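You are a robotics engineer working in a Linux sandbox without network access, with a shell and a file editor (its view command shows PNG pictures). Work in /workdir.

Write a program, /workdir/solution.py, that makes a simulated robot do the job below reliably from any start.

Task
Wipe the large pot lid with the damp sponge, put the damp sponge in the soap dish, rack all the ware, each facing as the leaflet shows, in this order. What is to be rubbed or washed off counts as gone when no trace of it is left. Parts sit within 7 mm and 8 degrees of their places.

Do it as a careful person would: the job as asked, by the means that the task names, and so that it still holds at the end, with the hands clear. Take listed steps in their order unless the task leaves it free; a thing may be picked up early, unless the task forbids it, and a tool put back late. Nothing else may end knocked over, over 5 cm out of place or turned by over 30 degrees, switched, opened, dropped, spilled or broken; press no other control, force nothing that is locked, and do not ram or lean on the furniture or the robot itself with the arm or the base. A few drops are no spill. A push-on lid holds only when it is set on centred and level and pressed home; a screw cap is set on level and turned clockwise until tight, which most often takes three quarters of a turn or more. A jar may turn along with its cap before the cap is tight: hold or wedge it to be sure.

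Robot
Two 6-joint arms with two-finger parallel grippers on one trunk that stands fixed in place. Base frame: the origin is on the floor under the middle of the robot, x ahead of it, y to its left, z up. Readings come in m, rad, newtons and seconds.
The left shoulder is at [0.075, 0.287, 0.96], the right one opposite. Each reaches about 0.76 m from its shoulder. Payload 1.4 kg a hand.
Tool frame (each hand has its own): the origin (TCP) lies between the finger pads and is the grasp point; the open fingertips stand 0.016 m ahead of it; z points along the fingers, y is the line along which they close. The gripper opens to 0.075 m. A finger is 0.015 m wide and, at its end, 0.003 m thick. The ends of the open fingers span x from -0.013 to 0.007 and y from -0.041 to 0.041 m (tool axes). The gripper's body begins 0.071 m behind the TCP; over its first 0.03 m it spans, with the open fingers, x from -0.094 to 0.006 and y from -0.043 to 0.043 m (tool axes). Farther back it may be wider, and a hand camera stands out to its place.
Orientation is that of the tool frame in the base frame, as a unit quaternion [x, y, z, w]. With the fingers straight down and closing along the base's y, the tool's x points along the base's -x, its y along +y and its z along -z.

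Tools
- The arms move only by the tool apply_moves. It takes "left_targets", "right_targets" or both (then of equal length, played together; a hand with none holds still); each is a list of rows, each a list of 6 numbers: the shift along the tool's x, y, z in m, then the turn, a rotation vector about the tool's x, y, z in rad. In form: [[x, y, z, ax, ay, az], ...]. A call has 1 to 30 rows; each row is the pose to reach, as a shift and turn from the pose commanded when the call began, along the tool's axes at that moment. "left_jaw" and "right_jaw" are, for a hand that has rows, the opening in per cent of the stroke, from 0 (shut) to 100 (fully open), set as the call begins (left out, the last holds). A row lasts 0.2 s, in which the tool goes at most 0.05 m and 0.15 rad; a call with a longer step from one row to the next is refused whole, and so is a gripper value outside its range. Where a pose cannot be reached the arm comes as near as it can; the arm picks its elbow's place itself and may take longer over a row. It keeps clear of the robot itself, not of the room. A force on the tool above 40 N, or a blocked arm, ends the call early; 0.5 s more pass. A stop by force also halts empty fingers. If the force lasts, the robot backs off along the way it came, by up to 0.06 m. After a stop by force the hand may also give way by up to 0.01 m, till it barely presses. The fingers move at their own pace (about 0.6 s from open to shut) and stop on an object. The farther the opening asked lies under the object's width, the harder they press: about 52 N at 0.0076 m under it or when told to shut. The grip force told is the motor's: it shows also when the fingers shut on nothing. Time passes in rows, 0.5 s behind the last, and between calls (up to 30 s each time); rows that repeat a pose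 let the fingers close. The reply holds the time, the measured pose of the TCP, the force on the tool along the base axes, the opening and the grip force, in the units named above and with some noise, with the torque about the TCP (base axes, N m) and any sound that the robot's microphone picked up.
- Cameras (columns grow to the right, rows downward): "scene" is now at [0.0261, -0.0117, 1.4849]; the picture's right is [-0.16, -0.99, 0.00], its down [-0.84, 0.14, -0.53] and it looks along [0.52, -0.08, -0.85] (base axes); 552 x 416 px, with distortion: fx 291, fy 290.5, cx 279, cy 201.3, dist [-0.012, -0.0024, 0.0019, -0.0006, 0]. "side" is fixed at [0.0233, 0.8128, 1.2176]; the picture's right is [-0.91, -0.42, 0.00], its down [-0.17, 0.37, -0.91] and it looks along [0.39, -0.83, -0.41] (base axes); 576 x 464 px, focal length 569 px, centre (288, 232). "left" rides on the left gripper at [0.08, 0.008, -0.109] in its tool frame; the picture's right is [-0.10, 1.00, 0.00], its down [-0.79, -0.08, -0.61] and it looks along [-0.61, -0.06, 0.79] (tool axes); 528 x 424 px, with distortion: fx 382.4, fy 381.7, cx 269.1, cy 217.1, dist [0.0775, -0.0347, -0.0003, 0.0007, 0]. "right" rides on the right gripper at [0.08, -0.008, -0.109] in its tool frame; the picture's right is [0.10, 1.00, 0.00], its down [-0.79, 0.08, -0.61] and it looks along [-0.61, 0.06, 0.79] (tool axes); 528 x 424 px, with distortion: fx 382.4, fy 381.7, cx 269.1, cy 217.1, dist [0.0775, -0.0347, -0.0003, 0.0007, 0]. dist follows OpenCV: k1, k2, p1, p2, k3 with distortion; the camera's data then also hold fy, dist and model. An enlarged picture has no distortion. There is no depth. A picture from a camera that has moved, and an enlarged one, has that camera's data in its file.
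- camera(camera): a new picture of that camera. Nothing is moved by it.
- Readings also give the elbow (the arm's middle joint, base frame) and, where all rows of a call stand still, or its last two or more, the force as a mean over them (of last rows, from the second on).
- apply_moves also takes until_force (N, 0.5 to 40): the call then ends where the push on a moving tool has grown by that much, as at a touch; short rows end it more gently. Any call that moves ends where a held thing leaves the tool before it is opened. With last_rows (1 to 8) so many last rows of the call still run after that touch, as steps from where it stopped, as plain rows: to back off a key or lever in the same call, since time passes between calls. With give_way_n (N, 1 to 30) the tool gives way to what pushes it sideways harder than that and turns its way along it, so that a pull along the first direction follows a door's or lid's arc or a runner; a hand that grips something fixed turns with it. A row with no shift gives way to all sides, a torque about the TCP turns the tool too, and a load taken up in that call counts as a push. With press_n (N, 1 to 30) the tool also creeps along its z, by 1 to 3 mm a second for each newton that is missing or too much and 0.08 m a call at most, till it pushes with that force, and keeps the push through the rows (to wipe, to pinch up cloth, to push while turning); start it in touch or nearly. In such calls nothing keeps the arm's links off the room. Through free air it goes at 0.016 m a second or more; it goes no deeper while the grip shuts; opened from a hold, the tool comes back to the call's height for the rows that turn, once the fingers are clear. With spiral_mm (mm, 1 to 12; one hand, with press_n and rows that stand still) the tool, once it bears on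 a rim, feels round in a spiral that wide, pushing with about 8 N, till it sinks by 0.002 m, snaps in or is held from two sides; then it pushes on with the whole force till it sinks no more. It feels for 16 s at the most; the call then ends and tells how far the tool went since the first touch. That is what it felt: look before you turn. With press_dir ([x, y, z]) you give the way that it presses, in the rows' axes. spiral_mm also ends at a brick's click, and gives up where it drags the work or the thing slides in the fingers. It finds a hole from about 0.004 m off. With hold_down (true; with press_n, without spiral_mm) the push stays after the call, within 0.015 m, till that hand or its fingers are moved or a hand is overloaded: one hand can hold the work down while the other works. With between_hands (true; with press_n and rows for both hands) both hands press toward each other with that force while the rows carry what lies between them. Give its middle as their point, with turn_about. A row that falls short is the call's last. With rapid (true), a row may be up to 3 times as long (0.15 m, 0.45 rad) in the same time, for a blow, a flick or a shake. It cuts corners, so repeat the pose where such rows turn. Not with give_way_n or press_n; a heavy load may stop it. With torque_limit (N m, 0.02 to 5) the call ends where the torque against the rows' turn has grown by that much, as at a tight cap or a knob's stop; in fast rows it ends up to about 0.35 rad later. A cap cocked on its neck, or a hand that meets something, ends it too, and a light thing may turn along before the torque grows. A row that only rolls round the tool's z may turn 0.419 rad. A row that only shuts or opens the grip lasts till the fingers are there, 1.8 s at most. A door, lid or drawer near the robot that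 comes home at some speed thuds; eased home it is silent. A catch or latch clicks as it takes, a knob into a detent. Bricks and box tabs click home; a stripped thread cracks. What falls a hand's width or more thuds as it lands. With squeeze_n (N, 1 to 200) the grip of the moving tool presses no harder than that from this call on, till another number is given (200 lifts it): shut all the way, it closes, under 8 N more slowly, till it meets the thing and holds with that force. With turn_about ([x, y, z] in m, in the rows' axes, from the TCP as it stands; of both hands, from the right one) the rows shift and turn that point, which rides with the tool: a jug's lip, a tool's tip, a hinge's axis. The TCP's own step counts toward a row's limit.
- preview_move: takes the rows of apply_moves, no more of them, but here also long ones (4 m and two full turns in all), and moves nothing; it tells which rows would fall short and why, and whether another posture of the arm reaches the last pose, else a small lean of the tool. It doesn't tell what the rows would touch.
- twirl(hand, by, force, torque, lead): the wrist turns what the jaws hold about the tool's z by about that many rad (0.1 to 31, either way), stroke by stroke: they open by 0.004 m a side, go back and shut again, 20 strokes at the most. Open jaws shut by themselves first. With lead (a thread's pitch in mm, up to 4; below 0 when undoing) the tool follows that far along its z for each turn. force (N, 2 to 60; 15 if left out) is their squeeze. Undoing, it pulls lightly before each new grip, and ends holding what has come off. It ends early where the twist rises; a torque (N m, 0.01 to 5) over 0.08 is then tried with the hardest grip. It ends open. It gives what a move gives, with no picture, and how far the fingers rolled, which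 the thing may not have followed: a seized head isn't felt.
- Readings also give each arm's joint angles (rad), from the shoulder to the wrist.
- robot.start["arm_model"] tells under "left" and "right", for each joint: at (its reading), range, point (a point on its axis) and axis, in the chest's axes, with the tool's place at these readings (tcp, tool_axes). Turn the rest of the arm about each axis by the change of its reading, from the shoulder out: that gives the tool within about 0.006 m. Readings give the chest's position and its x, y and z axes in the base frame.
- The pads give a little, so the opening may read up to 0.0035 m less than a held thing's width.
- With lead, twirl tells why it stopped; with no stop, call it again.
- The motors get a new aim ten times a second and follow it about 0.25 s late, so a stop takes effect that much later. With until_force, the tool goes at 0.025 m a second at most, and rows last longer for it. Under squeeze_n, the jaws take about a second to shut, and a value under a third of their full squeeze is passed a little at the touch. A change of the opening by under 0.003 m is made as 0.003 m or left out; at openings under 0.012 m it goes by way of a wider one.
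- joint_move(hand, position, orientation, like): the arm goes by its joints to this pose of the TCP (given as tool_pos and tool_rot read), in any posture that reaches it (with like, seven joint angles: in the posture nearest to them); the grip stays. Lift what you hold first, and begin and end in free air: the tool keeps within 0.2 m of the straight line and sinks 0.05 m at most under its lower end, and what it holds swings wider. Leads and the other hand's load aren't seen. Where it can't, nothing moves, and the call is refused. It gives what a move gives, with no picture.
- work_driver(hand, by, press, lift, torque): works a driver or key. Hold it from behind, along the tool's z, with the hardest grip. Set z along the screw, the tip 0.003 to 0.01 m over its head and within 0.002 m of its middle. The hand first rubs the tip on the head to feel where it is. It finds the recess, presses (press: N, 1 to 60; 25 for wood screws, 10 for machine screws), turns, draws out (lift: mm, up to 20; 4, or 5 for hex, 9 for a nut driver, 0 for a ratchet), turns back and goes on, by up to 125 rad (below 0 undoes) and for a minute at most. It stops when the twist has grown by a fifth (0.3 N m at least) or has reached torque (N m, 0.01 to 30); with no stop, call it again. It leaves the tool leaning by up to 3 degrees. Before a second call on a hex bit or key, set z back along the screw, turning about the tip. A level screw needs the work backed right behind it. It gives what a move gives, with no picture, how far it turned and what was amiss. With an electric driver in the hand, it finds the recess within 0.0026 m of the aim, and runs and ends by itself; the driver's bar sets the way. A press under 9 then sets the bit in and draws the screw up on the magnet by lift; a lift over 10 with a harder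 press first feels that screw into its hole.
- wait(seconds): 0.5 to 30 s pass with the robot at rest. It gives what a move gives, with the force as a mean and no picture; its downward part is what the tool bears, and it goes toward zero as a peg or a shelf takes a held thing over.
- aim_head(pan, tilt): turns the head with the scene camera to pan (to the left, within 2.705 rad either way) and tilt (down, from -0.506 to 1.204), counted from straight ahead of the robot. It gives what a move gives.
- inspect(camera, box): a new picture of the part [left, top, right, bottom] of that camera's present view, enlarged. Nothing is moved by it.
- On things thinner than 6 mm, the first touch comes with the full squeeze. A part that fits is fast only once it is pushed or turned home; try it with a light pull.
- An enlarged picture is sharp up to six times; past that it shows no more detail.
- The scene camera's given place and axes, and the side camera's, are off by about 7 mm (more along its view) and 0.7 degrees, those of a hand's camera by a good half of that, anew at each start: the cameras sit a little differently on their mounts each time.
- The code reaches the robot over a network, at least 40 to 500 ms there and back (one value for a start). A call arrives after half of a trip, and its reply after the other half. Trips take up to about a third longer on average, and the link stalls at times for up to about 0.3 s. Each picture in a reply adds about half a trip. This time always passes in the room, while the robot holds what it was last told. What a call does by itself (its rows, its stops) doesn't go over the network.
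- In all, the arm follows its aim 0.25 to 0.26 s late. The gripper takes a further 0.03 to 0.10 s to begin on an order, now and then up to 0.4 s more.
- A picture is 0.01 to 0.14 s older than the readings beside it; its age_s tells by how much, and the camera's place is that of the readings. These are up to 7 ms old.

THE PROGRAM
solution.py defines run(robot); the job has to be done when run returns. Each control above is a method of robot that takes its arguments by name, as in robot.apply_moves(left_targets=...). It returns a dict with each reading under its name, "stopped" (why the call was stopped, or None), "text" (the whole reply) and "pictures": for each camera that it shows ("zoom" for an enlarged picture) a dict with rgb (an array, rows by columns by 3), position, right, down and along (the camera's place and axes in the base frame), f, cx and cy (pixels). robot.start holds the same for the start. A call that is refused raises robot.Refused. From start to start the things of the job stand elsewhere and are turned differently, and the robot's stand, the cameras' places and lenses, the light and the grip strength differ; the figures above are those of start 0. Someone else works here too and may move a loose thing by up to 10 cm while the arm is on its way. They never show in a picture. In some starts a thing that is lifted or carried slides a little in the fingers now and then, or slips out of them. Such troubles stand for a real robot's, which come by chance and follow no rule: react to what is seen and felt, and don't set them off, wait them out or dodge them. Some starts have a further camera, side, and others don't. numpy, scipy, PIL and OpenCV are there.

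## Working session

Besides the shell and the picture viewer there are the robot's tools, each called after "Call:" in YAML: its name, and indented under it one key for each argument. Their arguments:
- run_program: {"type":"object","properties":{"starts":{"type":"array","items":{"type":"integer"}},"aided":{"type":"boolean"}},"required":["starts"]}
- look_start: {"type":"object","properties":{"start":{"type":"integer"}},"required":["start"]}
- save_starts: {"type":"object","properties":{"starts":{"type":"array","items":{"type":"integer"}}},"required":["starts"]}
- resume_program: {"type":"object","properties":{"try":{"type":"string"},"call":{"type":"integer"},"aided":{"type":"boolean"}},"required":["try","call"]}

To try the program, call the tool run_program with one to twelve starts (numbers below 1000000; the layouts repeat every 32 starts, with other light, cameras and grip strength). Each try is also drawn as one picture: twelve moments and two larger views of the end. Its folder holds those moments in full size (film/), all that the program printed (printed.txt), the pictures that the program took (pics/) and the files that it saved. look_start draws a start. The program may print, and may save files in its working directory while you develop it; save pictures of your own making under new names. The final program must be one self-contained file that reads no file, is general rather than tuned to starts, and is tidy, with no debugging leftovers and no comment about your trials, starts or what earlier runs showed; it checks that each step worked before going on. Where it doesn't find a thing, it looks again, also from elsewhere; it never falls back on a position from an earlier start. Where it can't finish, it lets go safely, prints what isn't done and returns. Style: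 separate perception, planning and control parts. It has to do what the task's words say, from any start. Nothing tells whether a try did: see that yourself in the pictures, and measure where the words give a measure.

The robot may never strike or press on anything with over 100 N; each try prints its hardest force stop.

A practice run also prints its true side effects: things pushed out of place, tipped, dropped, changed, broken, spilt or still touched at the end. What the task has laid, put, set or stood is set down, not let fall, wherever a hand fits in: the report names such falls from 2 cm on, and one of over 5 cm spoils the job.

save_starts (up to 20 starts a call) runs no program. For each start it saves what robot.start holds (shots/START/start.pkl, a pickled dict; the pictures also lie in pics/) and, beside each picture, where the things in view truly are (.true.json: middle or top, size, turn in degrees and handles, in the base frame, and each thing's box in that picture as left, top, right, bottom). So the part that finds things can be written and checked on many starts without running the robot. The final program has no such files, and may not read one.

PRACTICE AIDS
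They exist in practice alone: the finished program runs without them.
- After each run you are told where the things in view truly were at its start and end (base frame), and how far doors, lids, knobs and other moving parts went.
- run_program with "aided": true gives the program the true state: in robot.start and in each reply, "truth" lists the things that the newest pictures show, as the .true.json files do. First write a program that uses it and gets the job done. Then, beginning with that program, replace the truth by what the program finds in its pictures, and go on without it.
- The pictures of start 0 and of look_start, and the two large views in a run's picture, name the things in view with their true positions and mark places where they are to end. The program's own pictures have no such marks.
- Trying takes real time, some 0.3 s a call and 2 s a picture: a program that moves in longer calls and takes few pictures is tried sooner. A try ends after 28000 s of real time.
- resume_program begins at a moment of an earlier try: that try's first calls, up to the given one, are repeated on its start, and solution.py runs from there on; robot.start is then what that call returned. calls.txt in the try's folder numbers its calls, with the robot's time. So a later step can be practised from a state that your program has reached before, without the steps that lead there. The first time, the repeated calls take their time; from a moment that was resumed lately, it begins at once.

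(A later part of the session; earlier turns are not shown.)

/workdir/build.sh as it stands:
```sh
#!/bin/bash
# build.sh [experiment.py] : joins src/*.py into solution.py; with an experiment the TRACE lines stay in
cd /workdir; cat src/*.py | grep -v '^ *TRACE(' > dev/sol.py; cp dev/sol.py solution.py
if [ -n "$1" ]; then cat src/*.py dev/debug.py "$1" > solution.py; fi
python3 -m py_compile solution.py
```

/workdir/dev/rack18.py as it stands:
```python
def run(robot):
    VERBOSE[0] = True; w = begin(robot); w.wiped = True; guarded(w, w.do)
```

```bash
cd /workdir && cat src/60_grasps.py src/70_control.py dev/debug.py
```

```text
# ======================================================================================
# Planning: grasps and the ways into the seats
# ======================================================================================

LOOK_BACK, NEAR_BACK, ENTRY_BACK, LOOK_HEIGHT, LIFT = 0.11, 0.04, 0.022, 0.105, 0.06


@dataclass
class Handling:
    """How a kind of thing is taken; grasps and holds are tool poses in the thing's frame."""
    grasps: np.ndarray  # as the fingers shut
    holds: np.ndarray  # once the thing hangs in them
    costs: np.ndarray
    jaw: float  # the opening on the way in
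    widths: tuple  # the openings that tell that it is held
    release: float  # the opening that lets it go, at least
    squeeze: float
    bite: float = 0.0  # the least opening at which the first touch is deep enough


def from_above(heights, leans, best, *rest):
    """Grasps that pinch a thing's axis at these heights, the lower the better, with the hand leaning by these degrees."""
    heights, leans = (grid.ravel() for grid in np.meshgrid(heights, leans, indexing="ij"))
    grasps = tool_pose(np.outer(heights, Z), 0.0, np.radians(leans)) @ inverse(PADS)
    return Handling(grasps, grasps, np.abs(leans - best) / 90 + 150 * (heights - heights.min()), *rest)


def swivelled(hold, angle):
    """A hold after the hand has turned by this angle about the line between its pads."""
    return hold @ PADS @ spin(-Y, angle) @ inverse(PADS)


def swivel_in(kind, hold):
    """How far a thing is swivelled in the fingers for this hold: the table keeps the hand from lying along a lid."""
    return np.radians(36) * (kind in LIDS) * (hold[..., 2, 2] > -0.35)


def by_knob():
    lid = from_above(KNOB_MIDDLE, (-39, -35, -30, -25, 0, 20, 35, 45, 52, 58, 81, 88, 94), -35, 0.06, (0.024, 0.034), 0.046, 50.0)
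    return replace(lid, grasps=swivelled(lid.holds, -swivel_in(LARGE_LID, lid.holds)))


def by_flange():
    """A plate is pinched by its flange from the side; as it is lifted it lines up with the fingers."""
    tips, rolls = shift(0.0, 0.0, -FINGER_TIP), np.tile([-np.pi / 2, np.pi / 2], 3)
    slopes = np.repeat(np.radians([27, 30, 33]), 2)
    return Handling(tool_pose((-0.0585, 0.0, 0.0117), 0.0, np.pi / 2 - slopes, rolls) @ tips,
                    tool_pose((-0.0615, 0.0, FLANGE_Z), 0.0, np.pi / 2, rolls) @ tips,
                    np.repeat([0.0, 0.35, 1.0], 2), 0.017, (0.0008, 0.009), 0.012, 50.0, 0.005)


LEANS, BY_KNOB = range(-20, 61, 10), by_knob()
HANDLING = {SPONGE: from_above((0.02, 0.03), range(-20, 41, 10), 0, STROKE, (0.015, 0.06), 0.064, 10.0),
            LARGE_LID: BY_KNOB, SMALL_LID: BY_KNOB, PLATE: by_flange(),
            TUMBLER: from_above(0.064, LEANS, 15, STROKE, (0.043, 0.06), 0.062, 15.0),
            BOWL: from_above(0.021, LEANS, 15, STROKE, (0.052, 0.067), 0.069, 15.0),
            CADDY: from_above(0.072, LEANS, 15, STROKE, (0.047, 0.06), 0.066, 40.0)}


def from_all_round(cup, near_top, near_foot):
    """Grasps for a cup that has fallen over."""
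    leans = np.array([*range(-70, 71, 10), *range(90, 271, 15)])
    grasps = tool_pose(np.outer(np.where(leans < 90, near_top, near_foot), Z), 0.0, np.radians(leans)) @ shift(0.0, 0.0, -0.004)
    return replace(HANDLING[cup], grasps=grasps, holds=grasps, costs=np.zeros(len(leans)))


RIGHTING = {TUMBLER: from_all_round(TUMBLER, 0.058, 0.03), BOWL: from_all_round(BOWL, 0.02, 0.015),
            CADDY: from_all_round(CADDY, 0.064, 0.03)}


def spins_of(kind):
    """The turns about its own axis that leave a thing as it is."""
    return spin(Z, degrees(0, 355, 7.5 if kind.round else 180))


def ways_to_take(grasps):
    """For each grasp the tool poses from which to look, halfway, near, about to close in, at the thing, half lifted and lifted.

    Fingers that stand one above the other close in along the table.
    """
    back, along = grasps @ shift(0.0, 0.0, -LOOK_BACK), grasps[..., :3, 2]
    lowest = carried(back, hand_points(0.03))[..., 2].min(-1)
    look, near = shift(0.0, 0.0, np.maximum(LOOK_HEIGHT - lowest, 0.0)) @ back, grasps @ shift(0.0, 0.0, -NEAR_BACK)
    entry = pose(None, -ENTRY_BACK * np.where(np.abs(grasps[..., 2:3, 1]) > 0.5, along * [1, 1, 0], along)) @ grasps
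    return np.stack([look, (look + near) / 2, near, entry, grasps, shift(0.0, 0.0, LIFT / 2) @ grasps, shift(0.0, 0.0, LIFT) @ grasps], -3)


def ways_to_stand(seat, holds):
    """Tool poses (hovering, lined up, seated, withdrawn) that stand a held thing on a seat, and their costs."""
    seated, above = seat.at @ holds[:, None], seat.ridge - seat.at[2, 3]
    ways = [shift(0.0, 0.0, above + 0.04) @ seated, shift(0.0, 0.0, above + 0.015) @ seated, seated, seated @ shift(0.0, 0.0, -0.06)]
    return np.stack(ways, 2), 0.0


def ways_to_lay(seat, holds):
    """The same for a plate on the table: the hand slopes, so the far edge comes down first and the plate turns in the fingers."""
    tips = holds @ shift(0.0, 0.0, FINGER_TIP)
    tilts, axes = np.radians(28) + np.arcsin(tips[:, 2, 2]), np.cross(Z, tips[:, :3, 2])
    seated = seat.at @ nudged(tips, np.c_[0 * axes, axes * (tilts / norm(axes))[:, None]]) @ shift(0.0, 0.0, -FINGER_TIP)
    touching = shift(0.0, 0.0, -carried(seated @ inverse(holds), np.vstack(PLATE.parts))[..., 2].min(-1)) @ seated
    withdrawn = pose(None, -0.03 * seated[:, :3, 2] * [1.0, 1.0, 0.2]) @ seated
    return np.stack([shift(0.0, 0.0, 0.04) @ touching, shift(0.0, 0.0, 0.015) @ touching, touching, seated, withdrawn], 1)[:, None], 0.0


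def ways_to_ring(seat, holds):
    """The same for the cutlery cup: tipped toward the hand, it dips the low edge of its foot into the ring and slides home.

    Where the reach is short, it goes all the way down tipped, and rights itself.
    """
    outward = (holds[:, None, :3, 2] - holds[:, None, :3, 0]) * [1, 1, 0]
    outward, last = outward / norm(outward)[..., None], degrees(0, 12, 6)

    def tipped(angles, out, up):
        rise = np.outer(up + seat.kind.radius * np.sin(angles), Z)
        return seat.at @ pose(matrix(np.cross(outward, Z) * angles[:, None]), out * outward + rise) @ holds[:, None]

    first, above, seated = np.full(len(last), np.radians(13)), seat.ridge - seat.at[2, 3], tipped(last, 0.0, 0.0)
    ways = [tipped(first, 0.005, above + 0.04), tipped(first, 0.005, above + 0.012), tipped(first, 0.005, above - 0.008),
            tipped(first, -0.008, above - 0.011), tipped((first + last) / 2, -0.004, above - 0.02), seated, seated @ shift(0.0, 0.0, -0.06)]
    return np.stack(ways, 2), 6 * last


def ways_to_slot(seat, holds):
    """The same for a lid or plate: its rim dips between the wires, moves up to the rear one and goes down.

    Where the reach is short, it leans; a plate then goes as deep as the slot lets it, and for the rest turns in the fingers.
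    """
    flange = seat.at @ shift(0.0, 0.0, FLANGE_Z if seat.kind is PLATE else 0.0)
    rear, foot = flange[:3, 2] * (1 if seat.kind is PLATE else -1), pose(None, flange[:3, 3] - seat.kind.radius * Z)
    leans, axis, depth = degrees(3, 21 if seat.kind is PLATE else 9, 3), np.cross(rear, Z), WIRE_Z - foot[2, 3]
    play = np.minimum(leans, np.radians(6 if seat.kind is PLATE else 9))

    def leaning(angles, down=depth, across=0.0):
        return (pose(None, np.multiply.outer(depth - down, Z) + across * rear) @ foot @ spin(axis, angles) @ inverse(foot)
                @ seat.at @ holds[:, None])

    seated = nudged(leaning(play) @ PINCH, np.outer(leans - play, np.r_[0, 0, 0, axis])) @ inverse(PINCH)
    free = np.clip(0.005 / np.tan(leans), 0.017, depth - 0.008)
    ways = [leaning(leans, down, -0.006) for down in (-0.046, -0.016, 0.01)]
    ways += [leaning(leans, np.minimum(free, 0.022)), leaning(leans, free), seated, seated @ shift(0.0, 0.0, -0.05)]
    return np.stack(ways, 2), 2 * (leans - leans[0]) + 3 * (leans - play)


def merits(planner, ways, opening):
    """How good each way is, up to 3, by reach, clearance and past failures; minus infinity where it cannot be gone."""
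    ease, body, ample = planner.ease(ways).min(-1), hand_points(opening), 0.018
    room = np.where(ease > 0, ample, 0.0)
    for stretch in (ways[..., -3:, :, :], ways[..., :-3, :, :]):
        if stretch[room > 0.002].size:
            room[room > 0.002] = np.minimum(room[room > 0.002], planner.room(stretch[room > 0.002], body, ample).min(-1))
    failures = sum((norm(((ways - T) * [0.04, 0.04, 0.04, 1.0]).reshape(ways.shape[:-2] + (16,))) < 0.012).any(-1) for T in planner.mishaps)
    return np.where(room > 0.002, np.minimum(ease / 0.3, 1.0) + 2 * room / ample - 0.6 * failures, -np.inf)


def ways_to_seat(planner, seat, holds):
    """For each hold, the merit and the tool poses of the best way to bring the thing to its seat."""
    if seat.any_way_round:
        scores, ways = ways_to_seat(planner, replace(seat, any_way_round=False), spins_of(seat.kind) @ holds[0])
        return np.full(len(holds), scores.max()), [ways[scores.argmax()]] * len(holds)
    plain = ways_to_lay if seat.kind is PLATE else ways_to_stand
    ways, costs = {WIRE_Z: ways_to_slot, RING_TOP: ways_to_ring}.get(seat.ridge, plain)(seat, holds)
    scores = merits(planner, ways, HANDLING[seat.kind].release) - costs
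    return scores.max(1), ways[np.arange(len(holds)), scores.argmax(1)]


# ======================================================================================
# Control: one arm
# ======================================================================================

class Arm:
    """One arm's readings and moves.  Poses are true poses of the tool in the world."""

    FRICTION = np.array([0.0005, 0.004, 0.0, 0.01, 0.007, 0.008])  # how far each joint trails its command

    def __init__(self, robot, hand, base):
        self.robot, self.hand = robot, hand
        self.note(robot.start)
        mount = inverse(forward(hand, self.q)) @ View(robot.start["pictures"][hand]).told
        self.calibration = Calibration(hand, base, mount)
        self.aim, self.command, self.lead, self.trim = self.q, self.q, np.zeros(6), np.zeros(6)
        self.jaw, self.adrift = STROKE, False
        self.held, self.in_hand = None, None  # a thing, and its pose in the tool frame

    def note(self, reply):
        self.q = np.array(reply[f"{self.hand}_joint angles"])[JOINTS]
        self.opening, self.force = reply[f"{self.hand}_opening"], np.array(reply[f"{self.hand}_wrist_force"])
        self.stopped, self.fell_short = reply.get("stopped"), "out of reach" in reply.get("text", "")

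    @property
    def at(self):
        return self.calibration.tool(self.q)

    @property
    def miss(self):
        return norm(gap(forward(self.hand, self.aim), forward(self.hand, self.q))[:3])

    def play(self, qs, jaw=None, **options):
        """Run through joint readings, a row for each, with the joints' friction made up for."""
        self.jaw = self.jaw if jaw is None else float(np.clip(jaw, 0.0, STROKE))
        commands = [self.command]
        for q in qs:
            self.lead = np.clip(self.lead + 3 * (q - self.aim), -self.FRICTION, self.FRICTION)
            self.aim = q
            commands.append(q + self.lead + self.trim)
        for first in range(0, len(qs), 30):
            tools = forward(self.hand, commands[first:first + 31])
            relative = inverse(tools[0]) @ tools[1:]
            rows = np.c_[relative[:, :3, 3], rotvec(relative[:, :3, :3])].tolist()
            self.note(self.robot.apply_moves(**{f"{self.hand}_targets": rows, f"{self.hand}_jaw": 100 * self.jaw / STROKE}, **options))
            self.command, self.adrift = commands[first + len(rows)], self.adrift or self.fell_short
            if self.stopped:
                way = np.vstack([np.linspace(a, b, 30) for a, b in zip(commands[first:first + 30], commands[first + 1:])])
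                self.command = way[norm(forward(self.hand, way)[:, :3, 3] - forward(self.hand, self.q)[:3, 3]).argmin()]
                self.aim, self.adrift = self.command - self.lead - self.trim, True
                return False
        return True

    def anchor(self):
        """After a stop the commanded pose is known only roughly; in free air, set it afresh."""
        if self.adrift:
            T = forward(self.hand, self.q)
            try:
                self.note(self.robot.joint_move(hand=self.hand, position=T[:3, 3].tolist(), like=np.insert(self.q, 2, 0.0).tolist(),
                                                orientation=Rotation.from_matrix(T[:3, :3]).as_quat().tolist()))
            except self.robot.Refused:
                return
            self.aim = self.command = backward(self.hand, T)[0]
            self.lead, self.trim, self.adrift = np.zeros(6), np.zeros(6), False

    def settle(self, tolerance=0.001, tries=4):
        """Correct the command until the tool is at its aim."""
        for _ in range(tries):
            miss = gap(forward(self.hand, self.aim), forward(self.hand, self.q))
            if norm(miss[:3]) < tolerance and norm(miss[3:]) < 10 * tolerance:
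                return
            short = np.clip(self.aim - self.q, -0.05, 0.05)
            self.trim = self.trim + 0.7 * short
            self.lead = np.clip(self.lead + [0.0, 0.5, 0.0, 1.0, 1.0, 1.0] * short, -self.FRICTION, self.FRICTION)
            self.play([self.aim])

    def follow(self, poses, speed=0.06, jaw=None, **options):
        """Move on straight lines through poses, at about this speed (m/s); tells whether it got there."""
        last, qs = self.calibration.tool(self.aim), []
        for T in poses:
            step = gap(T, last)
            count = int(np.ceil(max(norm(step[:3]), 0.2 * norm(step[3:]), 1e-4) / (0.2 * speed)))
            qs += list(self.calibration.joints(between(last, T, count))[0])
            last = T
        return self.play(subdivided(self.hand, [self.aim] + qs, 0.035, 0.11), jaw, **options)

    def feel(self, T, force=8.0):
        """Move to a pose unless something is in the way; gives the distance that is left."""
        left = norm(gap(T, self.at)[:3])
        for _ in range(3):
            before, arrived = left, self.follow([T], 0.025, until_force=force)
            left = norm(gap(T, self.at)[:3])
            if arrived or left < 0.005 or left > before - 0.004:
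                break
        return left

    def drag(self, T):
        """Slide something along until the tool is at a pose; the aim runs ahead as far as the soft arm trails it."""
        lead = np.zeros(3)
        for goal in [*between(self.at, T, 1 + int(norm(gap(T, self.at)[:3]) / 0.006)), *[T] * 12]:
            if norm(gap(T, self.at)[:3]) < 0.003 or not self.follow([pose(None, lead) @ goal], 0.025, until_force=20.0):
                return
            lead = np.clip(lead + 0.4 * gap(goal, self.at)[:3], -0.06, 0.06)

    def travel(self, way, jaw=None):
        """Go along a planned way, slowly at both ends."""
        qs = subdivided(self.hand, np.vstack([self.aim, way[1:]]), 0.033, 0.11)
        ends = np.vstack([self.aim, qs])
        rows = np.vstack([(ends[0] + ends[1]) / 2, qs[:-1], (ends[-2] + ends[-1]) / 2, qs[-1], qs[-1]])
        if not self.play(rows, jaw) or self.miss > 0.035:
            raise Trouble(f"the {self.hand} arm was stopped on its way")

    def grip(self, opening, squeeze=None):
        self.play([self.aim], opening, **({} if squeeze is None else {"squeeze_n": squeeze}))

    def look(self):
        """A picture from the hand's camera, with the hand masked out."""
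        view = View(self.robot.camera(camera=self.hand)["pictures"][self.hand])
        view.hide(hand_parts(self.opening), self.calibration.mount(), 4 if self.calibration.mount_fit else 12)
        view.at = self.at @ self.calibration.mount()
        return view




import pickle, os, sys, time, traceback, types
np.set_printoptions(precision=1, suppress=True, linewidth=200)
LOG = open('log.txt', 'a'); W = [None]; T0 = time.time(); NPIC = [0]; VERBOSE = [False]
def log(*a):
    print(' '.join(str(x) for x in a)[:400], file=LOG, flush=True)
class Spy:
    def __init__(s, robot, n=0):
        s.r, s.n, s.start, s.Refused, s.t = robot, n, robot.start, robot.Refused, 0
    def __getattr__(s, k):
        if k.startswith('__'): raise AttributeError(k)
        f = getattr(s.r, k)
        def g(**kw):
            s.n += 1
            try: r = f(**kw)
            except s.Refused as e: log('  call', s.n, k, 'REFUSED', e); raise
            s.last = r; s.t = r.get('t', s.t)
            extra = [l[-130:] for l in r['text'].split('\n') if not l.startswith(('t:', 'left_', 'right_', 'chest', 'head', 'left joints allow', 'right joints allow', 'stops so far', 'stopped in row'))]
            if k not in ('camera', 'inspect') and (r.get('stopped') or extra): log('  call', s.n, k, 't', s.t, (r.get('stopped') or '')[:75], extra)
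            return r
        return g
def save(w, name):
    r = w.robot; w.robot = None; o = w.orderly; w.orderly = o and packed(o)
    for a in w.arms.values(): a.robot = None
    pickle.dump((r.n, w), open(name + '.pkl', 'wb')); log('SAVED', name, 'call', r.n, 't', r.t, 'wall %.0f' % (time.time() - T0))
    w.robot = r; w.orderly = o
    for a in w.arms.values(): a.robot = r
def resume(robot, path):
    n, w = pickle.load(open('/workdir/runs/' + path + '.pkl', 'rb'))
    w.robot = Spy(robot, n); W[0] = w; w.orderly = getattr(w, 'orderly', None) and unpacked(w.orderly)
    for a in w.arms.values(): a.robot = w.robot
    return w
_m = types.ModuleType('solx'); sys.modules['solx'] = _m
for _k, _v in list(globals().items()):
    if isinstance(_v, type) and _v.__module__ == __name__: _v.__module__ = 'solx'; setattr(_m, _k, _v)
def _kind(name): return next(k for k in KINDS if k.name == name)
_kind.__module__ = 'solx'; _m._kind = _kind
Kind.__reduce__ = lambda s: (_kind, (s.name,))
Kind.__repr__ = lambda s: s.name
def picture(im, name):
    NPIC[0] += 1; cv2.imwrite('d%03d_%s.jpg' % (NPIC[0], name.replace(' ', '')), im, [1, 92]); return 'd%03d' % NPIC[0]
def drawn(view, models, colours=None):
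    im = view.rgb[:, :, ::-1].copy()
    for k, (edges, at) in enumerate(models):
        at = inverse(at) @ view.at; _, p, n = edges(view, at)
        for u in view.project(p[::2], at)[0]: cv2.circle(im, (int(u[0] * 16), int(u[1] * 16)), 10, colours[k] if colours else (0, 0, 255), -1, cv2.LINE_AA, 4)
    return im
def draw(view, things, name): return picture(drawn(view, [(thing_edges(t.kind), t.at) for t in things]), name)
def packed(v): return dict(jpg=cv2.imencode('.jpg', v.rgb, [1, 95])[1], hidden=cv2.imencode('.png', v.hidden)[1], focal=v.focal, centre=v.centre, at=v.at)
def unpacked(d):
    v = View.__new__(View); v.rgb = cv2.imdecode(d['jpg'], 1); v.hidden = cv2.imdecode(d['hidden'], 0); v.focal, v.centre, v.at = d['focal'], d['centre'], d['at']
    v.height, v.width = v.hidden.shape; v.told = v.at; v.smooth = cv2.GaussianBlur(v.rgb.astype(np.float32), (0, 0), 0.7); return v
def snap(w, p, name, size=0.13, cams=('side', 'scene')):
    ims = []
    for c in cams:
        if c == 'side' and not getattr(w, 'side', 0): continue
        if c in HANDS: ims.append(w.robot.camera(camera=c)['pictures'][c]['rgb']); continue
        v = w.scene if c == 'scene' else w.side
        u, z = v.project(np.array(p)); h = size * v.focal[0] / z
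        b = [max(0, u[0] - h), max(0, u[1] - .8 * h), min(v.width, u[0] + h), min(v.height, u[1] + .8 * h)]
        ims.append(w.robot.inspect(camera=c, box=[int(x) for x in b])['pictures']['zoom']['rgb'])
    picture(np.hstack([cv2.resize(i[:, :, ::-1], (500, 400), interpolation=cv2.INTER_AREA) for i in ims]), name)
def lean_of(g): return round(float(np.degrees(angle_between(g[:3, 2], -Z))))
def TRACE(what, *a):
    w = W[0]; now = 't %.0f c%d w%.0f p%.0f' % (w.robot.t, w.robot.n, time.time() - T0, time.process_time())
    if what == 'fit':
        vs, edges, guess, at, score = a; kind = next(c.cell_contents for c in edges.__closure__ if isinstance(c.cell_contents, Kind)); why = sys._getframe(2).f_code.co_name[-4:]
        ims = [drawn(v, [(edges, guess), (edges, at)], [(255, 128, 0), (0, 0, 255)]) for v in vs]
        if why == 'ated': u = np.clip(vs[0].project(guess[:3, 3])[0].astype(int) - 150, 0, None); ims = [ims[0][u[1]:u[1] + 300, u[0]:u[0] + 300]]
        name = picture(np.hstack([i[:416] for i in ims]), why + kind.name)
        if why != 'ated': pickle.dump(dict(views=[packed(v) for v in vs], kind=kind.name, guess=guess, at=at, score=score), open('%s_%s%s.pkl' % (name, why, kind.name.replace(' ', '')), 'wb'))
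        log('   fit', why, kind.name, '%.2f' % score, gap(at, guess) * 1000, name)
    elif what == 'survey':
        v, seated = a; things = w.site.things
        log('survey', 'seated' if seated else 'NOT SEATED', len(things), 'MISSING' * (len(things) < 14), draw(v, things, 'survey'), 'drainer', (w.site.drainer[:2, 3] - w.site.middle[:2]) * 1000, '%.1f' % np.degrees(heading(w.site.drainer)), now)
        pickle.dump(dict(view=packed(v), drainer=w.site.drainer, things=[(t.kind.name, t.at, bool(t.seat)) for t in things]), open('d%03d_survey.pkl' % NPIC[0], 'wb'))
        old = getattr(w, 'was', [])
        for t in things:
            if not t.seat and not any(k is t.kind and norm(p - t.at[:3, 3]) < 0.006 for k, p in old): log('   at', t.kind.name, t.at[:3, 3] * 1000, round(np.degrees(heading(t.at))))
        w.was = [(t.kind, t.at[:3, 3].copy()) for t in things]
    elif what == 'clean': log('  clean?', len(a[1]), np.percentile(a[1], (20, 50, 80)) * 100 if len(a[1]) else '', 'gloss %.3f' % a[2], picture(a[0].rgb[:, :, ::-1], 'clean'), now)
    elif what == 'move': m = a[0]; log('MOVE', m.hand, m.thing.kind.name, m.thing.at[:3, 3] * 1000, 'to', m.seat.at[:3, 3] * 1000, 'merit %.2f' % m.merit, 'lean', lean_of(m.grasp), now)
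    elif what == 'wipe': p = a[0]; log('WIPE', p.wiper, '%.2f' % p.merit, p.at[:3, 3] * 1000, round(np.degrees(heading(p.at))), 'lean', lean_of(p.hold), now); save(w, 'c%d' % w.robot.n)
    elif what == 'trouble': log('TROUBLE', a[0], now, '>'.join(f.name for f in traceback.extract_tb(a[0].__traceback__)[1:])); picture(np.hstack([cv2.resize(w.robot.camera(camera=c)['pictures'][c]['rgb'][:, :, ::-1], (530, 420)) for c in ('left', 'scene', 'right')]), 'trouble')
    elif what == 'seen': pass
    elif what == 'drawn': log('  drawn', a[0].force, gap(a[0].at, a[0].calibration.tool(a[0].aim)) * 1000); snap(w, a[0].at[:3, 3], what, 0.07, ('side', 'scene', a[0].hand))
    elif what == 'stray':
        v, kind, changed, score, at, found = a
        if at is None: log('  STRAY none', kind.name, now); return
        log('  STRAY', kind.name, '%.2f' % score, 'plain %.2f' % edge_scores([v], thing_edges(kind), found.at)[0] if found else '', at[:3, 3] * 1000, at[:3, 2] * 100, now)
    elif what == 'pull': log('PULL', a[0], now)
    elif what == 'checkpoint': save(w, 'c%d' % w.robot.n)
    elif what == 'sighted':
        arm, v, fit = a; log('   sighted', *(('%.2f' % fit.share, fit.count, gap(w.site.drainer @ fit.at, v.at) * 1000) if fit else ()))
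    else:
        arm, t = a[:2]; log('  ' + what, t.kind.name, 'open %.1f' % (arm.opening * 1000), 'F', arm.force, 'miss', gap(arm.at, arm.calibration.tool(arm.aim)) * 1000, ['%.1f' % (1000 * x) for x in a[2:]], now)
        if what == 'in' and a[2] > 0.008 or VERBOSE[0] and t.kind in LIDS and what in ('in', 'out'): snap(w, arm.at[:3, 3], what, 0.14, ('side', 'scene', arm.hand))
def begin(robot):
    w = W[0] = Job(Spy(robot)); w.side = 0
    if 'side' in robot.start['pictures']: w.side = View(robot.start['pictures']['side']); w.side.at = shift(0, 0, -TABLE_HEIGHT) @ w.side.told
    return w
def guarded(w, f):
    try: f()
    except Exception: log('CRASH'); [log(l) for l in traceback.format_exc().split('\n')]; print(traceback.format_exc()[-600:])
    if w.site.drainer is not None: snap(w, w.site.drainer[:3, 3] + [0, 0, 0.05], 'end', 0.27)
    undone = w.left_undone(); log('END', undone, 't', w.robot.t, 'wall %.0f' % (time.time() - T0)); print('undone:', undone)
```

```bash
cd /workdir && ./build.sh dev/rack18.py && echo ok
```

```text
ok
```

Call:
run_program:
  starts: [18,50]
  aided: true

```text
start 18: the program ran to its end; ended at 2281 s after 1624 calls; force stops 0; side effects: none; picture: runs/050_start18/film.png
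truly, at the start (base frame, m): 
truly, at the end (base frame, m): damp sponge middle [0.36, 0.047, 0.76]; large pot lid middle [0.536, -0.128, 0.84], turned 93.0 degrees; soap dish top [0.361, 0.044, 0.744], turned -89.0 degrees; dish drainer middle [0.625, -0.005, 0.773], turned 92.0 degrees; small pot lid middle [0.418, -0.283, 0.76], turned -128.0 degrees; steel snack plate middle [0.629, 0.531, 0.747], turned 20.0 degrees; steel snack plate middle [0.697, -0.123, 0.827], turned -80.0 degrees; steel snack plate middle [0.647, -0.125, 0.827], turned -103.0 degrees; steel tea tumbler middle [0.621, 0.092, 0.799], turned 119.0 degrees; steel tea tumbler middle [0.621, 0.016, 0.799], turned 89.0 degrees; steel tea tumbler middle [0.619, 0.171, 0.799], turned 99.0 degrees; steel chutney bowl middle [0.715, 0.017, 0.774], turned -152.0 degrees; steel chutney bowl middle [0.712, 0.172, 0.774], turned -160.0 degrees; steel chutney bowl middle [0.712, 0.094, 0.774], turned 146.0 degrees; cutlery cup middle [0.529, 0.091, 0.801], turned -12.0 degrees
Trouble: the small lid does not go into its place.
Trouble: the fingers do not get round the plate.
undone: ['racking a small lid', 'racking a plate', 'pushing the drainer back']

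start 50: the program ran to its end; ended at 2897 s after 2320 calls; force stops 0; side effects: none; picture: runs/050_start50/film.png
truly, at the start (base frame, m): 
truly, at the end (base frame, m): damp sponge middle [0.361, 0.047, 0.76]; large pot lid middle [0.372, -0.287, 0.76], turned 40.0 degrees; soap dish top [0.361, 0.044, 0.744], turned -89.0 degrees; dish drainer middle [0.628, -0.007, 0.773], turned 92.0 degrees; small pot lid middle [0.354, 0.196, 0.76], turned -171.0 degrees; steel snack plate middle [0.629, 0.531, 0.747], turned 20.0 degrees; steel snack plate middle [0.7, -0.124, 0.827], turned -79.0 degrees; steel snack plate middle [0.65, -0.127, 0.827], turned -103.0 degrees; steel tea tumbler middle [0.626, 0.092, 0.799], turned 117.0 degrees; steel tea tumbler middle [0.628, 0.016, 0.799], turned 96.0 degrees; steel tea tumbler middle [0.623, 0.167, 0.799], turned 93.0 degrees; steel chutney bowl middle [0.719, 0.016, 0.774], turned 27.0 degrees; steel chutney bowl middle [0.714, 0.17, 0.774], turned -146.0 degrees; steel chutney bowl middle [0.716, 0.092, 0.774], turned 139.0 degrees; cutlery cup middle [0.532, 0.089, 0.801], turned -5.0 degrees
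Trouble: the tumbler is not in the fingers.
Trouble: the large lid does not go into its place.
Trouble: the large lid does not go into its place.
Trouble: the large lid is not where it was.
Trouble: the large lid does not go into its place.
Trouble: the large lid does not go into its place.
Trouble: there is no way to the place of the large lid.
Trouble: the small lid does not go into its place.
undone: ['racking a large lid', 'racking a small lid', 'racking a plate', 'pushing the drainer back']
```

```bash
cd /workdir && grep -v -E "fit |sighted|  at |shut|lifted|hover|  out|SAVED" runs/050_start18/log.txt | cut -c1-200 | head -120
```

```text
survey seated 14  d001 drainer [-0.1  0. ] -173.4 t 8 c17 w18 p4
MOVE left sponge [384.  169.2   0. ] to [363.4  33.1   3.5] merit 1.89 lean 0 t 121 c51 w98 p11
  in sponge open 37.1 F [0.7 0.1 1.3] miss [ 0.2  0.4  0.4  4.6  2.3 -2.4] ['0.6'] t 156 c72 w173 p12
survey seated 14  d004 drainer [-0.1  0. ] -173.4 t 165 c87 w194 p16
MOVE left tumbler [ 390.  -103.8   -0. ] to [329.7 164.3   0. ] merit 2.94 lean 20 t 165 c87 w204 p25
  in tumbler open 52.2 F [-1.1  0.6  1.2] miss [-2.1  1.9 -1.  -0.8  0.3  5.9] ['3.0'] t 217 c110 w242 p26
survey seated 14  d008 drainer [-0.1  0. ] -173.4 t 227 c125 w258 p29
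MOVE right tumbler [ 406.8 -190.1   -0. ] to [ 329.7 -435.7    0. ] merit 2.94 lean 10 t 227 c125 w267 p38
  in tumbler open 51.4 F [-0.2 -0.5  0.2] miss [-0.5  0.1  1.5  0.6  1.6 -1.8] ['1.6'] t 280 c151 w308 p39
survey seated 14  d012 drainer [-0.1  0. ] -173.4 t 287 c166 w322 p42
PULL Shove(y=0.11, slide=np.float64(0.0868838589049616)) t 287 c166 w330 p50
  drawn [ 7.3 -1.8 23.2] [  64.4    8.3   36.5  -21.8 -297.2   24.1]
survey seated 14  d014 drainer [-34.9  -3.4] 178.7 t 357 c215 w404 p57
PULL Shove(y=0.11, slide=np.float64(0.05893569452179209)) t 357 c215 w409 p63
  drawn [12.  -3.4 22.6] [  65.6   -2.7   28.9  -68.7 -297.    55. ]
survey seated 14  d016 drainer [-70.5  -2.3] 170.9 t 427 c263 w483 p70
PULL Shove(y=0.11, slide=np.float64(0.023418516927062018)) t 427 c263 w486 p73
  drawn [13.8 -1.3 12. ] [  61.9    6.2   15.8  -10.4 -262.7   36.9]
survey seated 14  d018 drainer [-87.    2.8] 167.2 t 486 c305 w549 p80
PULL Shove(y=0.065, slide=np.float64(0.006980653843323713)) t 486 c305 w550 p81
  drawn [ 8.2 -4.6  6.2] [  28.3  -12.9   13.7  -63.7 -120.3    9.3]
survey seated 14  d020 drainer [-87.    2.9] 167.2 t 539 c344 w600 p84
PULL Shove(y=0.065, slide=np.float64(0.006969080639940194)) t 539 c344 w601 p86
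  drawn [ 8.8 -4.5  5.1] [  26.5  -14.8   11.   -67.8 -118.2    7.4]
survey seated 14  d022 drainer [-88.2   3.6] 166.9 t 584 c380 w648 p89
PULL Shove(y=0.065, slide=np.float64(0.0056809876163551945)) t 584 c380 w649 p90
  drawn [ 8.1 -3.   5.4] [  23.5   -9.7   11.2  -51.3 -107.4    6.9]
survey seated 14  d024 drainer [-88.3   3.6] 166.9 t 631 c417 w693 p93
PULL Shove(y=0.065, slide=np.float64(0.005663227039339198)) t 631 c417 w694 p94
  call 421 apply_moves t 651.0 stopped in row 12 (right hand): the force on the tool changed by as much as []
  drawn [ 8.4 -2.9  5.9] [  23.5  -11.3    7.6  -55.7 -102.3    6.1]
survey seated 14  d026 drainer [-88.3   3.6] 166.9 t 678 c454 w742 p96
PULL Shove(y=0.065, slide=np.float64(0.005651452036921974)) t 678 c454 w743 p97
  drawn [ 8.1 -2.8  5.3] [  23.2   -9.9   11.   -48.4 -109.5    9.7]
survey seated 14  d028 drainer [-88.3   3.6] 166.9 t 725 c492 w788 p100
MOVE right cutlery cup [ 309.9 -541.9   -0. ] to [503.8 104.3  15.3] merit 2.72 lean 40 t 725 c492 w798 p109
  in cutlery cup open 56.7 F [0.1 0.  0.8] miss [ 0.2 -0.8  1.  -0.8 -0.  -3.1] ['1.3'] t 773 c512 w838 p110
  in cutlery cup open 56.7 F [ 2.6  1.1 -0.7] miss [  4.9   1.5   3.5  11.2 -23.9 -10. ] ['6.2'] t 774 c513 w840 p110
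  in cutlery cup open 56.7 F [-1.2 -2.  -0.2] miss [  3.2  -0.4   2.3   7.  -21.8  -6.1] ['4.0'] t 776 c514 w843 p110
  in cutlery cup open 56.7 F [-1.1 -2.6  1.1] miss [  2.2  -0.7   0.6   0.1 -14.6  -3.7] ['2.4'] t 778 c515 w846 p110
survey seated 14  d033 drainer [-88.3   3.6] 166.9 t 790 c531 w863 p113
MOVE right bowl [ 500.1 -417.8   -0. ] to [332.3 -95.7   0. ] merit 2.94 lean 10 t 790 c531 w871 p120
  in bowl open 63.0 F [0.3 0.3 1. ] miss [ 1.  -1.   1.9 -0.  -3.6  0.1] ['2.4'] t 836 c553 w907 p121
survey seated 14  d037 drainer [-88.3   3.6] 166.9 t 846 c568 w926 p124
MOVE left bowl [332.  -95.4  -0. ] to [683.7  62.5  15.3] merit 2.37 lean 50 t 846 c568 w933 p130
  in bowl open 63.0 F [-0.1  0.4  0.3] miss [-1.1  0.3  0.6  3.4  4.3  1.6] ['1.3'] t 894 c590 w973 p131
survey seated 14  d042 drainer [-88.3   3.6] 166.9 t 904 c605 w993 p134
MOVE right bowl [ 383.8 -371.3   -0. ] to [332.3 -95.7   0. ] merit 1.66 lean 20 t 904 c605 w999 p140
  in bowl open 61.9 F [-0.1  0.9  0.1] miss [ 0.7  0.4  2.   3.7 -2.2  0.8] ['2.2'] t 951 c629 w1040 p141
survey seated 14  d046 drainer [-88.3   3.6] 166.9 t 963 c645 w1060 p144
MOVE left bowl [332.2 -96.2  -0. ] to [666.3 -12.7  15.3] merit 1.40 lean 50 t 963 c645 w1067 p150
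  in bowl open 61.6 F [-2.5  2.2  0.6] miss [ 0.4  2.  -0.2  5.8  0.6 -0.8] ['2.0'] t 1012 c668 w1108 p151
survey seated 14  d051 drainer [-88.3   3.5] 166.9 t 1024 c684 w1128 p154
MOVE right tumbler [ 328.  -434.6   -0. ] to [576.2   8.2  15.3] merit 2.72 lean 40 t 1024 c684 w1131 p157
  in tumbler open 52.2 F [1.2 0.5 0.7] miss [ -1.1  -2.1   1.7 -12.1   2.9  -1.1] ['2.9'] t 1070 c706 w1171 p158
survey seated 14  d056 drainer [-88.3   3.5] 166.9 t 1081 c722 w1191 p161
MOVE right bowl [ 480.2 -316.7   -0. ] to [332.3 -95.7   0. ] merit 2.94 lean 10 t 1081 c722 w1195 p165
  in bowl open 63.3 F [-0.3  0.2 -0.4] miss [ 1.3  0.5 -0.3 -0.3 -3.4  2.1] ['1.4'] t 1117 c737 w1225 p165
survey seated 14  d060 drainer [-88.3   3.5] 166.9 t 1126 c752 w1242 p168
MOVE left bowl [333.5 -94.5  -0. ] to [701.1 137.7  15.3] merit 1.31 lean 50 t 1126 c752 w1246 p172
  in bowl open 63.0 F [-0.3 -0.2  1.5] miss [ 1.   0.8  1.8 -0.   0.7  2.8] ['2.2'] t 1174 c776 w1286 p173
survey seated 14  d065 drainer [-88.3   3.5] 166.9 t 1183 c791 w1306 p176
MOVE left tumbler [326.  167.6  -0. ] to [593.6  83.4  15.3] merit 2.53 lean 40 t 1183 c791 w1308 p179
  in tumbler open 51.4 F [ 0.5 -0.2  0.3] miss [-0.9 -0.6  0.5 -2.3 -0.8  4.8] ['1.2'] t 1228 c812 w1346 p179
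survey seated 14  d070 drainer [-88.3   3.5] 166.9 t 1236 c827 w1363 p181
MOVE left tumbler [ 389.3 -289.4   -0. ] to [611.  158.6  15.3] merit 2.61 lean 50 t 1236 c827 w1365 p184
  in tumbler open 51.1 F [ 0.5  0.1 -0.1] miss [ -0.6  -0.7   3.5   1.2 -11.8  -9.4] ['3.6'] t 1292 c857 w1416 p184
survey seated 14  d075 drainer [-88.5   3.6] 167.0 t 1301 c872 w1432 p186
MOVE left large lid [418.2 353.3   0. ] to [371.5 264.3   0. ] merit 3.00 lean 35 t 1301 c872 w1434 p188
  in large lid open 29.0 F [-0.1  0.   0.2] miss [ 1.8 -0.1  1.8 -7.7 -6.3  1.9] ['2.5'] t 1350 c896 w1480 p188
survey seated 14  d081 drainer [-88.5   3.6] 167.0 t 1360 c917 w1497 p190
MOVE right large lid [373.5 265.8   0. ] to [ 426.5 -102.9  104. ] merit 1.56 lean 58 t 1360 c917 w1500 p193
  call 937 apply_moves t 1407.4 stopped in row 9 (right hand): the force on the tool changed by as much as  []
  in large lid open 29.0 F [-0.7  0.4  3.4] miss [  2.6  -2.4   6.2 -13.9 -20.4  -3. ] ['0.0'] t 1410 c939 w1547 p193
  in large lid open 28.7 F [ 0.1 -0.3  3.2] miss [  3.7  -4.8   3.7 -21.4 -18.8  -8. ] ['0.0'] t 1416 c944 w1558 p193
  in large lid open 28.7 F [ 0.   0.5 -1.4] miss [-0.6 -0.   1.2  5.1 -2.3  4.7] ['1.4'] t 1436 c958 w1582 p194
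  in large lid open 28.7 F [ 2.6  1.  -1.8] miss [-0.8 -1.5 -1.2  2.5  8.6  2.1] ['2.1'] t 1438 c962 w1586 p194
  in large lid open 28.7 F [-0.7 -0.2  0.2] miss [ 0.5 -0.6  0.6  1.3  5.7  3.1] ['1.0'] t 1441 c966 w1590 p194
  in large lid open 28.7 F [-0.1  0.4 -0.2] miss [-0.5 -0.6  1.2  2.3  9.9  1.4] ['1.4'] t 1443 c970 w1597 p194
survey seated 14  d093 drainer [-88.5   3.6] 167.0 t 1453 c991 w1620 p196
MOVE left small lid [646.  328.6   0. ] to [360.2 184.3   0. ] merit 2.22 lean 35 t 1453 c991 w1621 p198
  in small lid open 29.0 F [ 0.1 -0.1 -0.2] miss [ 0.9 -1.3  2.  -2.4 -5.6  5.7] ['2.6'] t 1497 c1016 w1661 p199
survey seated 14  d099 drainer [-88.5   3.6] 167.0 t 1507 c1037 w1680 p201
MOVE right small lid [361.1 185.7   0. ] to [ 486.  -116.6   89. ] merit 0.08 lean 58 t 1507 c1037 w1682 p203
  in small lid open 29.4 F [-0.9  0.1  4.4] miss [  2.1   0.8   2.3  -2.9 -13.4  -0.3] ['0.0'] t 1554 c1057 w1720 p203
  in small lid open 28.7 F [ 1.5  0.3 -1.4] miss [ 1.7 -0.4  1.1  0.4 -6.  -4.8] ['0.0'] t 1560 c1062 w1729 p203
  call 1076 apply_moves t 1579.5 stopped in row 6 (right hand): the force on the tool changed by as much as  []
  call 1077 apply_moves t 1580.8 stopped in row 3 (right hand): the force on the tool changed by as much as  []
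  in small lid open 28.7 F [-3.7 -0.3 -0.9] miss [ 0.4  2.9 -0.6 26.9 -3.5  0.9] ['18.7'] t 1581 c1077 w1762 p204
  call 1092 apply_moves t 1595.4 stopped in row 5 (right hand): the force on the tool changed by as much as  []
  call 1093 apply_moves t 1596.8 stopped in row 3 (right hand): the force on the tool changed by as much as  []
  in small lid open 28.7 F [-3.4 -1.7 -1.1] miss [-0.3 -0.4  2.6 16.  -3.9 -9.3] ['19.2'] t 1597 c1093 w1791 p204
  call 1106 apply_moves t 1609.8 stopped in row 5 (right hand): the force on the tool changed by as much as  []
  call 1107 apply_moves t 1611.4 stopped in row 4 (right hand): the force on the tool changed by as much as  []
  in small lid open 29.0 F [-2.  -0.9 -1.4] miss [-1.7  0.5  1.3  7.7 -6.1 -6.9] ['18.4'] t 1611 c1107 w1813 p205
  call 1122 apply_moves t 1626.0 stopped in row 5 (right hand): the force on the tool changed by as much as  []
  call 1123 apply_moves t 1627.4 stopped in row 3 (right hand): the force on the tool changed by as much as  []
  in small lid open 29.0 F [-2.9 -0.5 -0.9] miss [  3.5   3.6  -0.8  27.4  -8.3 -11.2] ['18.5'] t 1627 c1123 w1836 p205
TROUBLE the small lid does not go into its place t 1631 c1128 w1841 p205 <lambda>>rack_one>carry>put
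  call 1140 apply_moves t 1648.0 stopped in row 6 (right hand): the force on the tool changed by as much as  []
  call 1141 apply_moves t 1650.1 stopped in row 5 (right hand): the force on the tool changed by as much as  []
  call 1142 apply_moves t 1651.5 stopped in row 2 (right hand): the force on the tool changed by as much as  []
  in small lid open 29.4 F [ 1.2 -2.1  1.7] miss [  2.   -5.5   3.8 -14.3  -8.2 -24. ] ['0.0'] t 1652 c1143 w1879 p206
  in small lid open 29.0 F [ 1.7 -0.5  1.6] miss [ -1.4  -6.2   3.4 -27.5   0.5  -8.2] ['0.0'] t 1659 c1148 w1902 p206
  in small lid open 28.7 F [-0.4  0.5  3.9] miss [ 0.6  1.6  1.9 12.6 -4.3 -0.3] ['2.5'] t 1676 c1162 w1929 p206
survey seated 14  d118 drainer [-88.4   3.6] 167.0 t 1686 c1183 w1947 p209
MOVE right plate [ 483.7 -553.6   -0. ] to [ 562.8 -134.4   88.7] merit 2.24 lean 63 t 1686 c1183 w1948 p210
  call 1191 apply_moves t 1705.9 stopped in row 3 (right hand): the force on the tool changed by as much as  []
TROUBLE the fingers do not get round the plate t 1706 c1191 w1959 p210 <lambda>>rack_one>carry>take>grasp
survey seated 14  d122 drainer [-88.4   3.6] 167.0 t 1716 c1211 w1979 p213
MOVE right plate [ 483.7 -553.6   -0. ] to [ 562.8 -134.4   88.7] merit 2.24 lean 63 t 1716 c1211 w1980 p214
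  in plate open 2.1 F [ 0.  -1.2 -0.3] miss [ 1.1  0.8  1.3 -1.5 -2.   3.3] ['1.9'] t 1760 c1235 w2023 p215
  in plate open 2.1 F [ 1.1 -0.3 -1. ] miss [-0.3  0.3 -0.2  4.7  2.6  2.2] ['0.4'] t 1761 c1236 w2026 p215
  in plate open 2.1 F [-1.4 -0.2 -0.7] miss [ 1.4  1.1  1.1  5.  -2.6  2.8] ['2.0'] t 1763 c1237 w2028 p215
  in plate open 2.8 F [-0.7 -3.9  4.6] miss [ 0.6  1.6  5.2 17.6 -8.3  6.5] ['5.5'] t 1765 c1239 w2032 p215
survey seated 14  d127 drainer [-88.3   3.4] 166.8 t 1775 c1254 w2055 p221
MOVE right plate [ 641.5 -359.3   -0. ] to [ 611.5 -145.9   88.7] merit 2.24 lean 63 t 1775 c1254 w2056 p222
  in plate open 4.9 F [-1.8  0.7  1.2] miss [-1.1 -0.1  0.8  7.7 -2.9  0.9] ['1.4'] t 1814 c1275 w2091 p223
  in plate open 5.9 F [-2.   1.2  0.6] miss [  0.7   1.6   6.   22.1 -17.4  13.4] ['6.3'] t 1817 c1277 w2095 p223
  in plate open 4.6 F [-2.1  1.6  0.4] miss [-0.1  0.6  1.8  3.5  0.3 -0.1] ['1.9'] t 1847 c1302 w2127 p223
```

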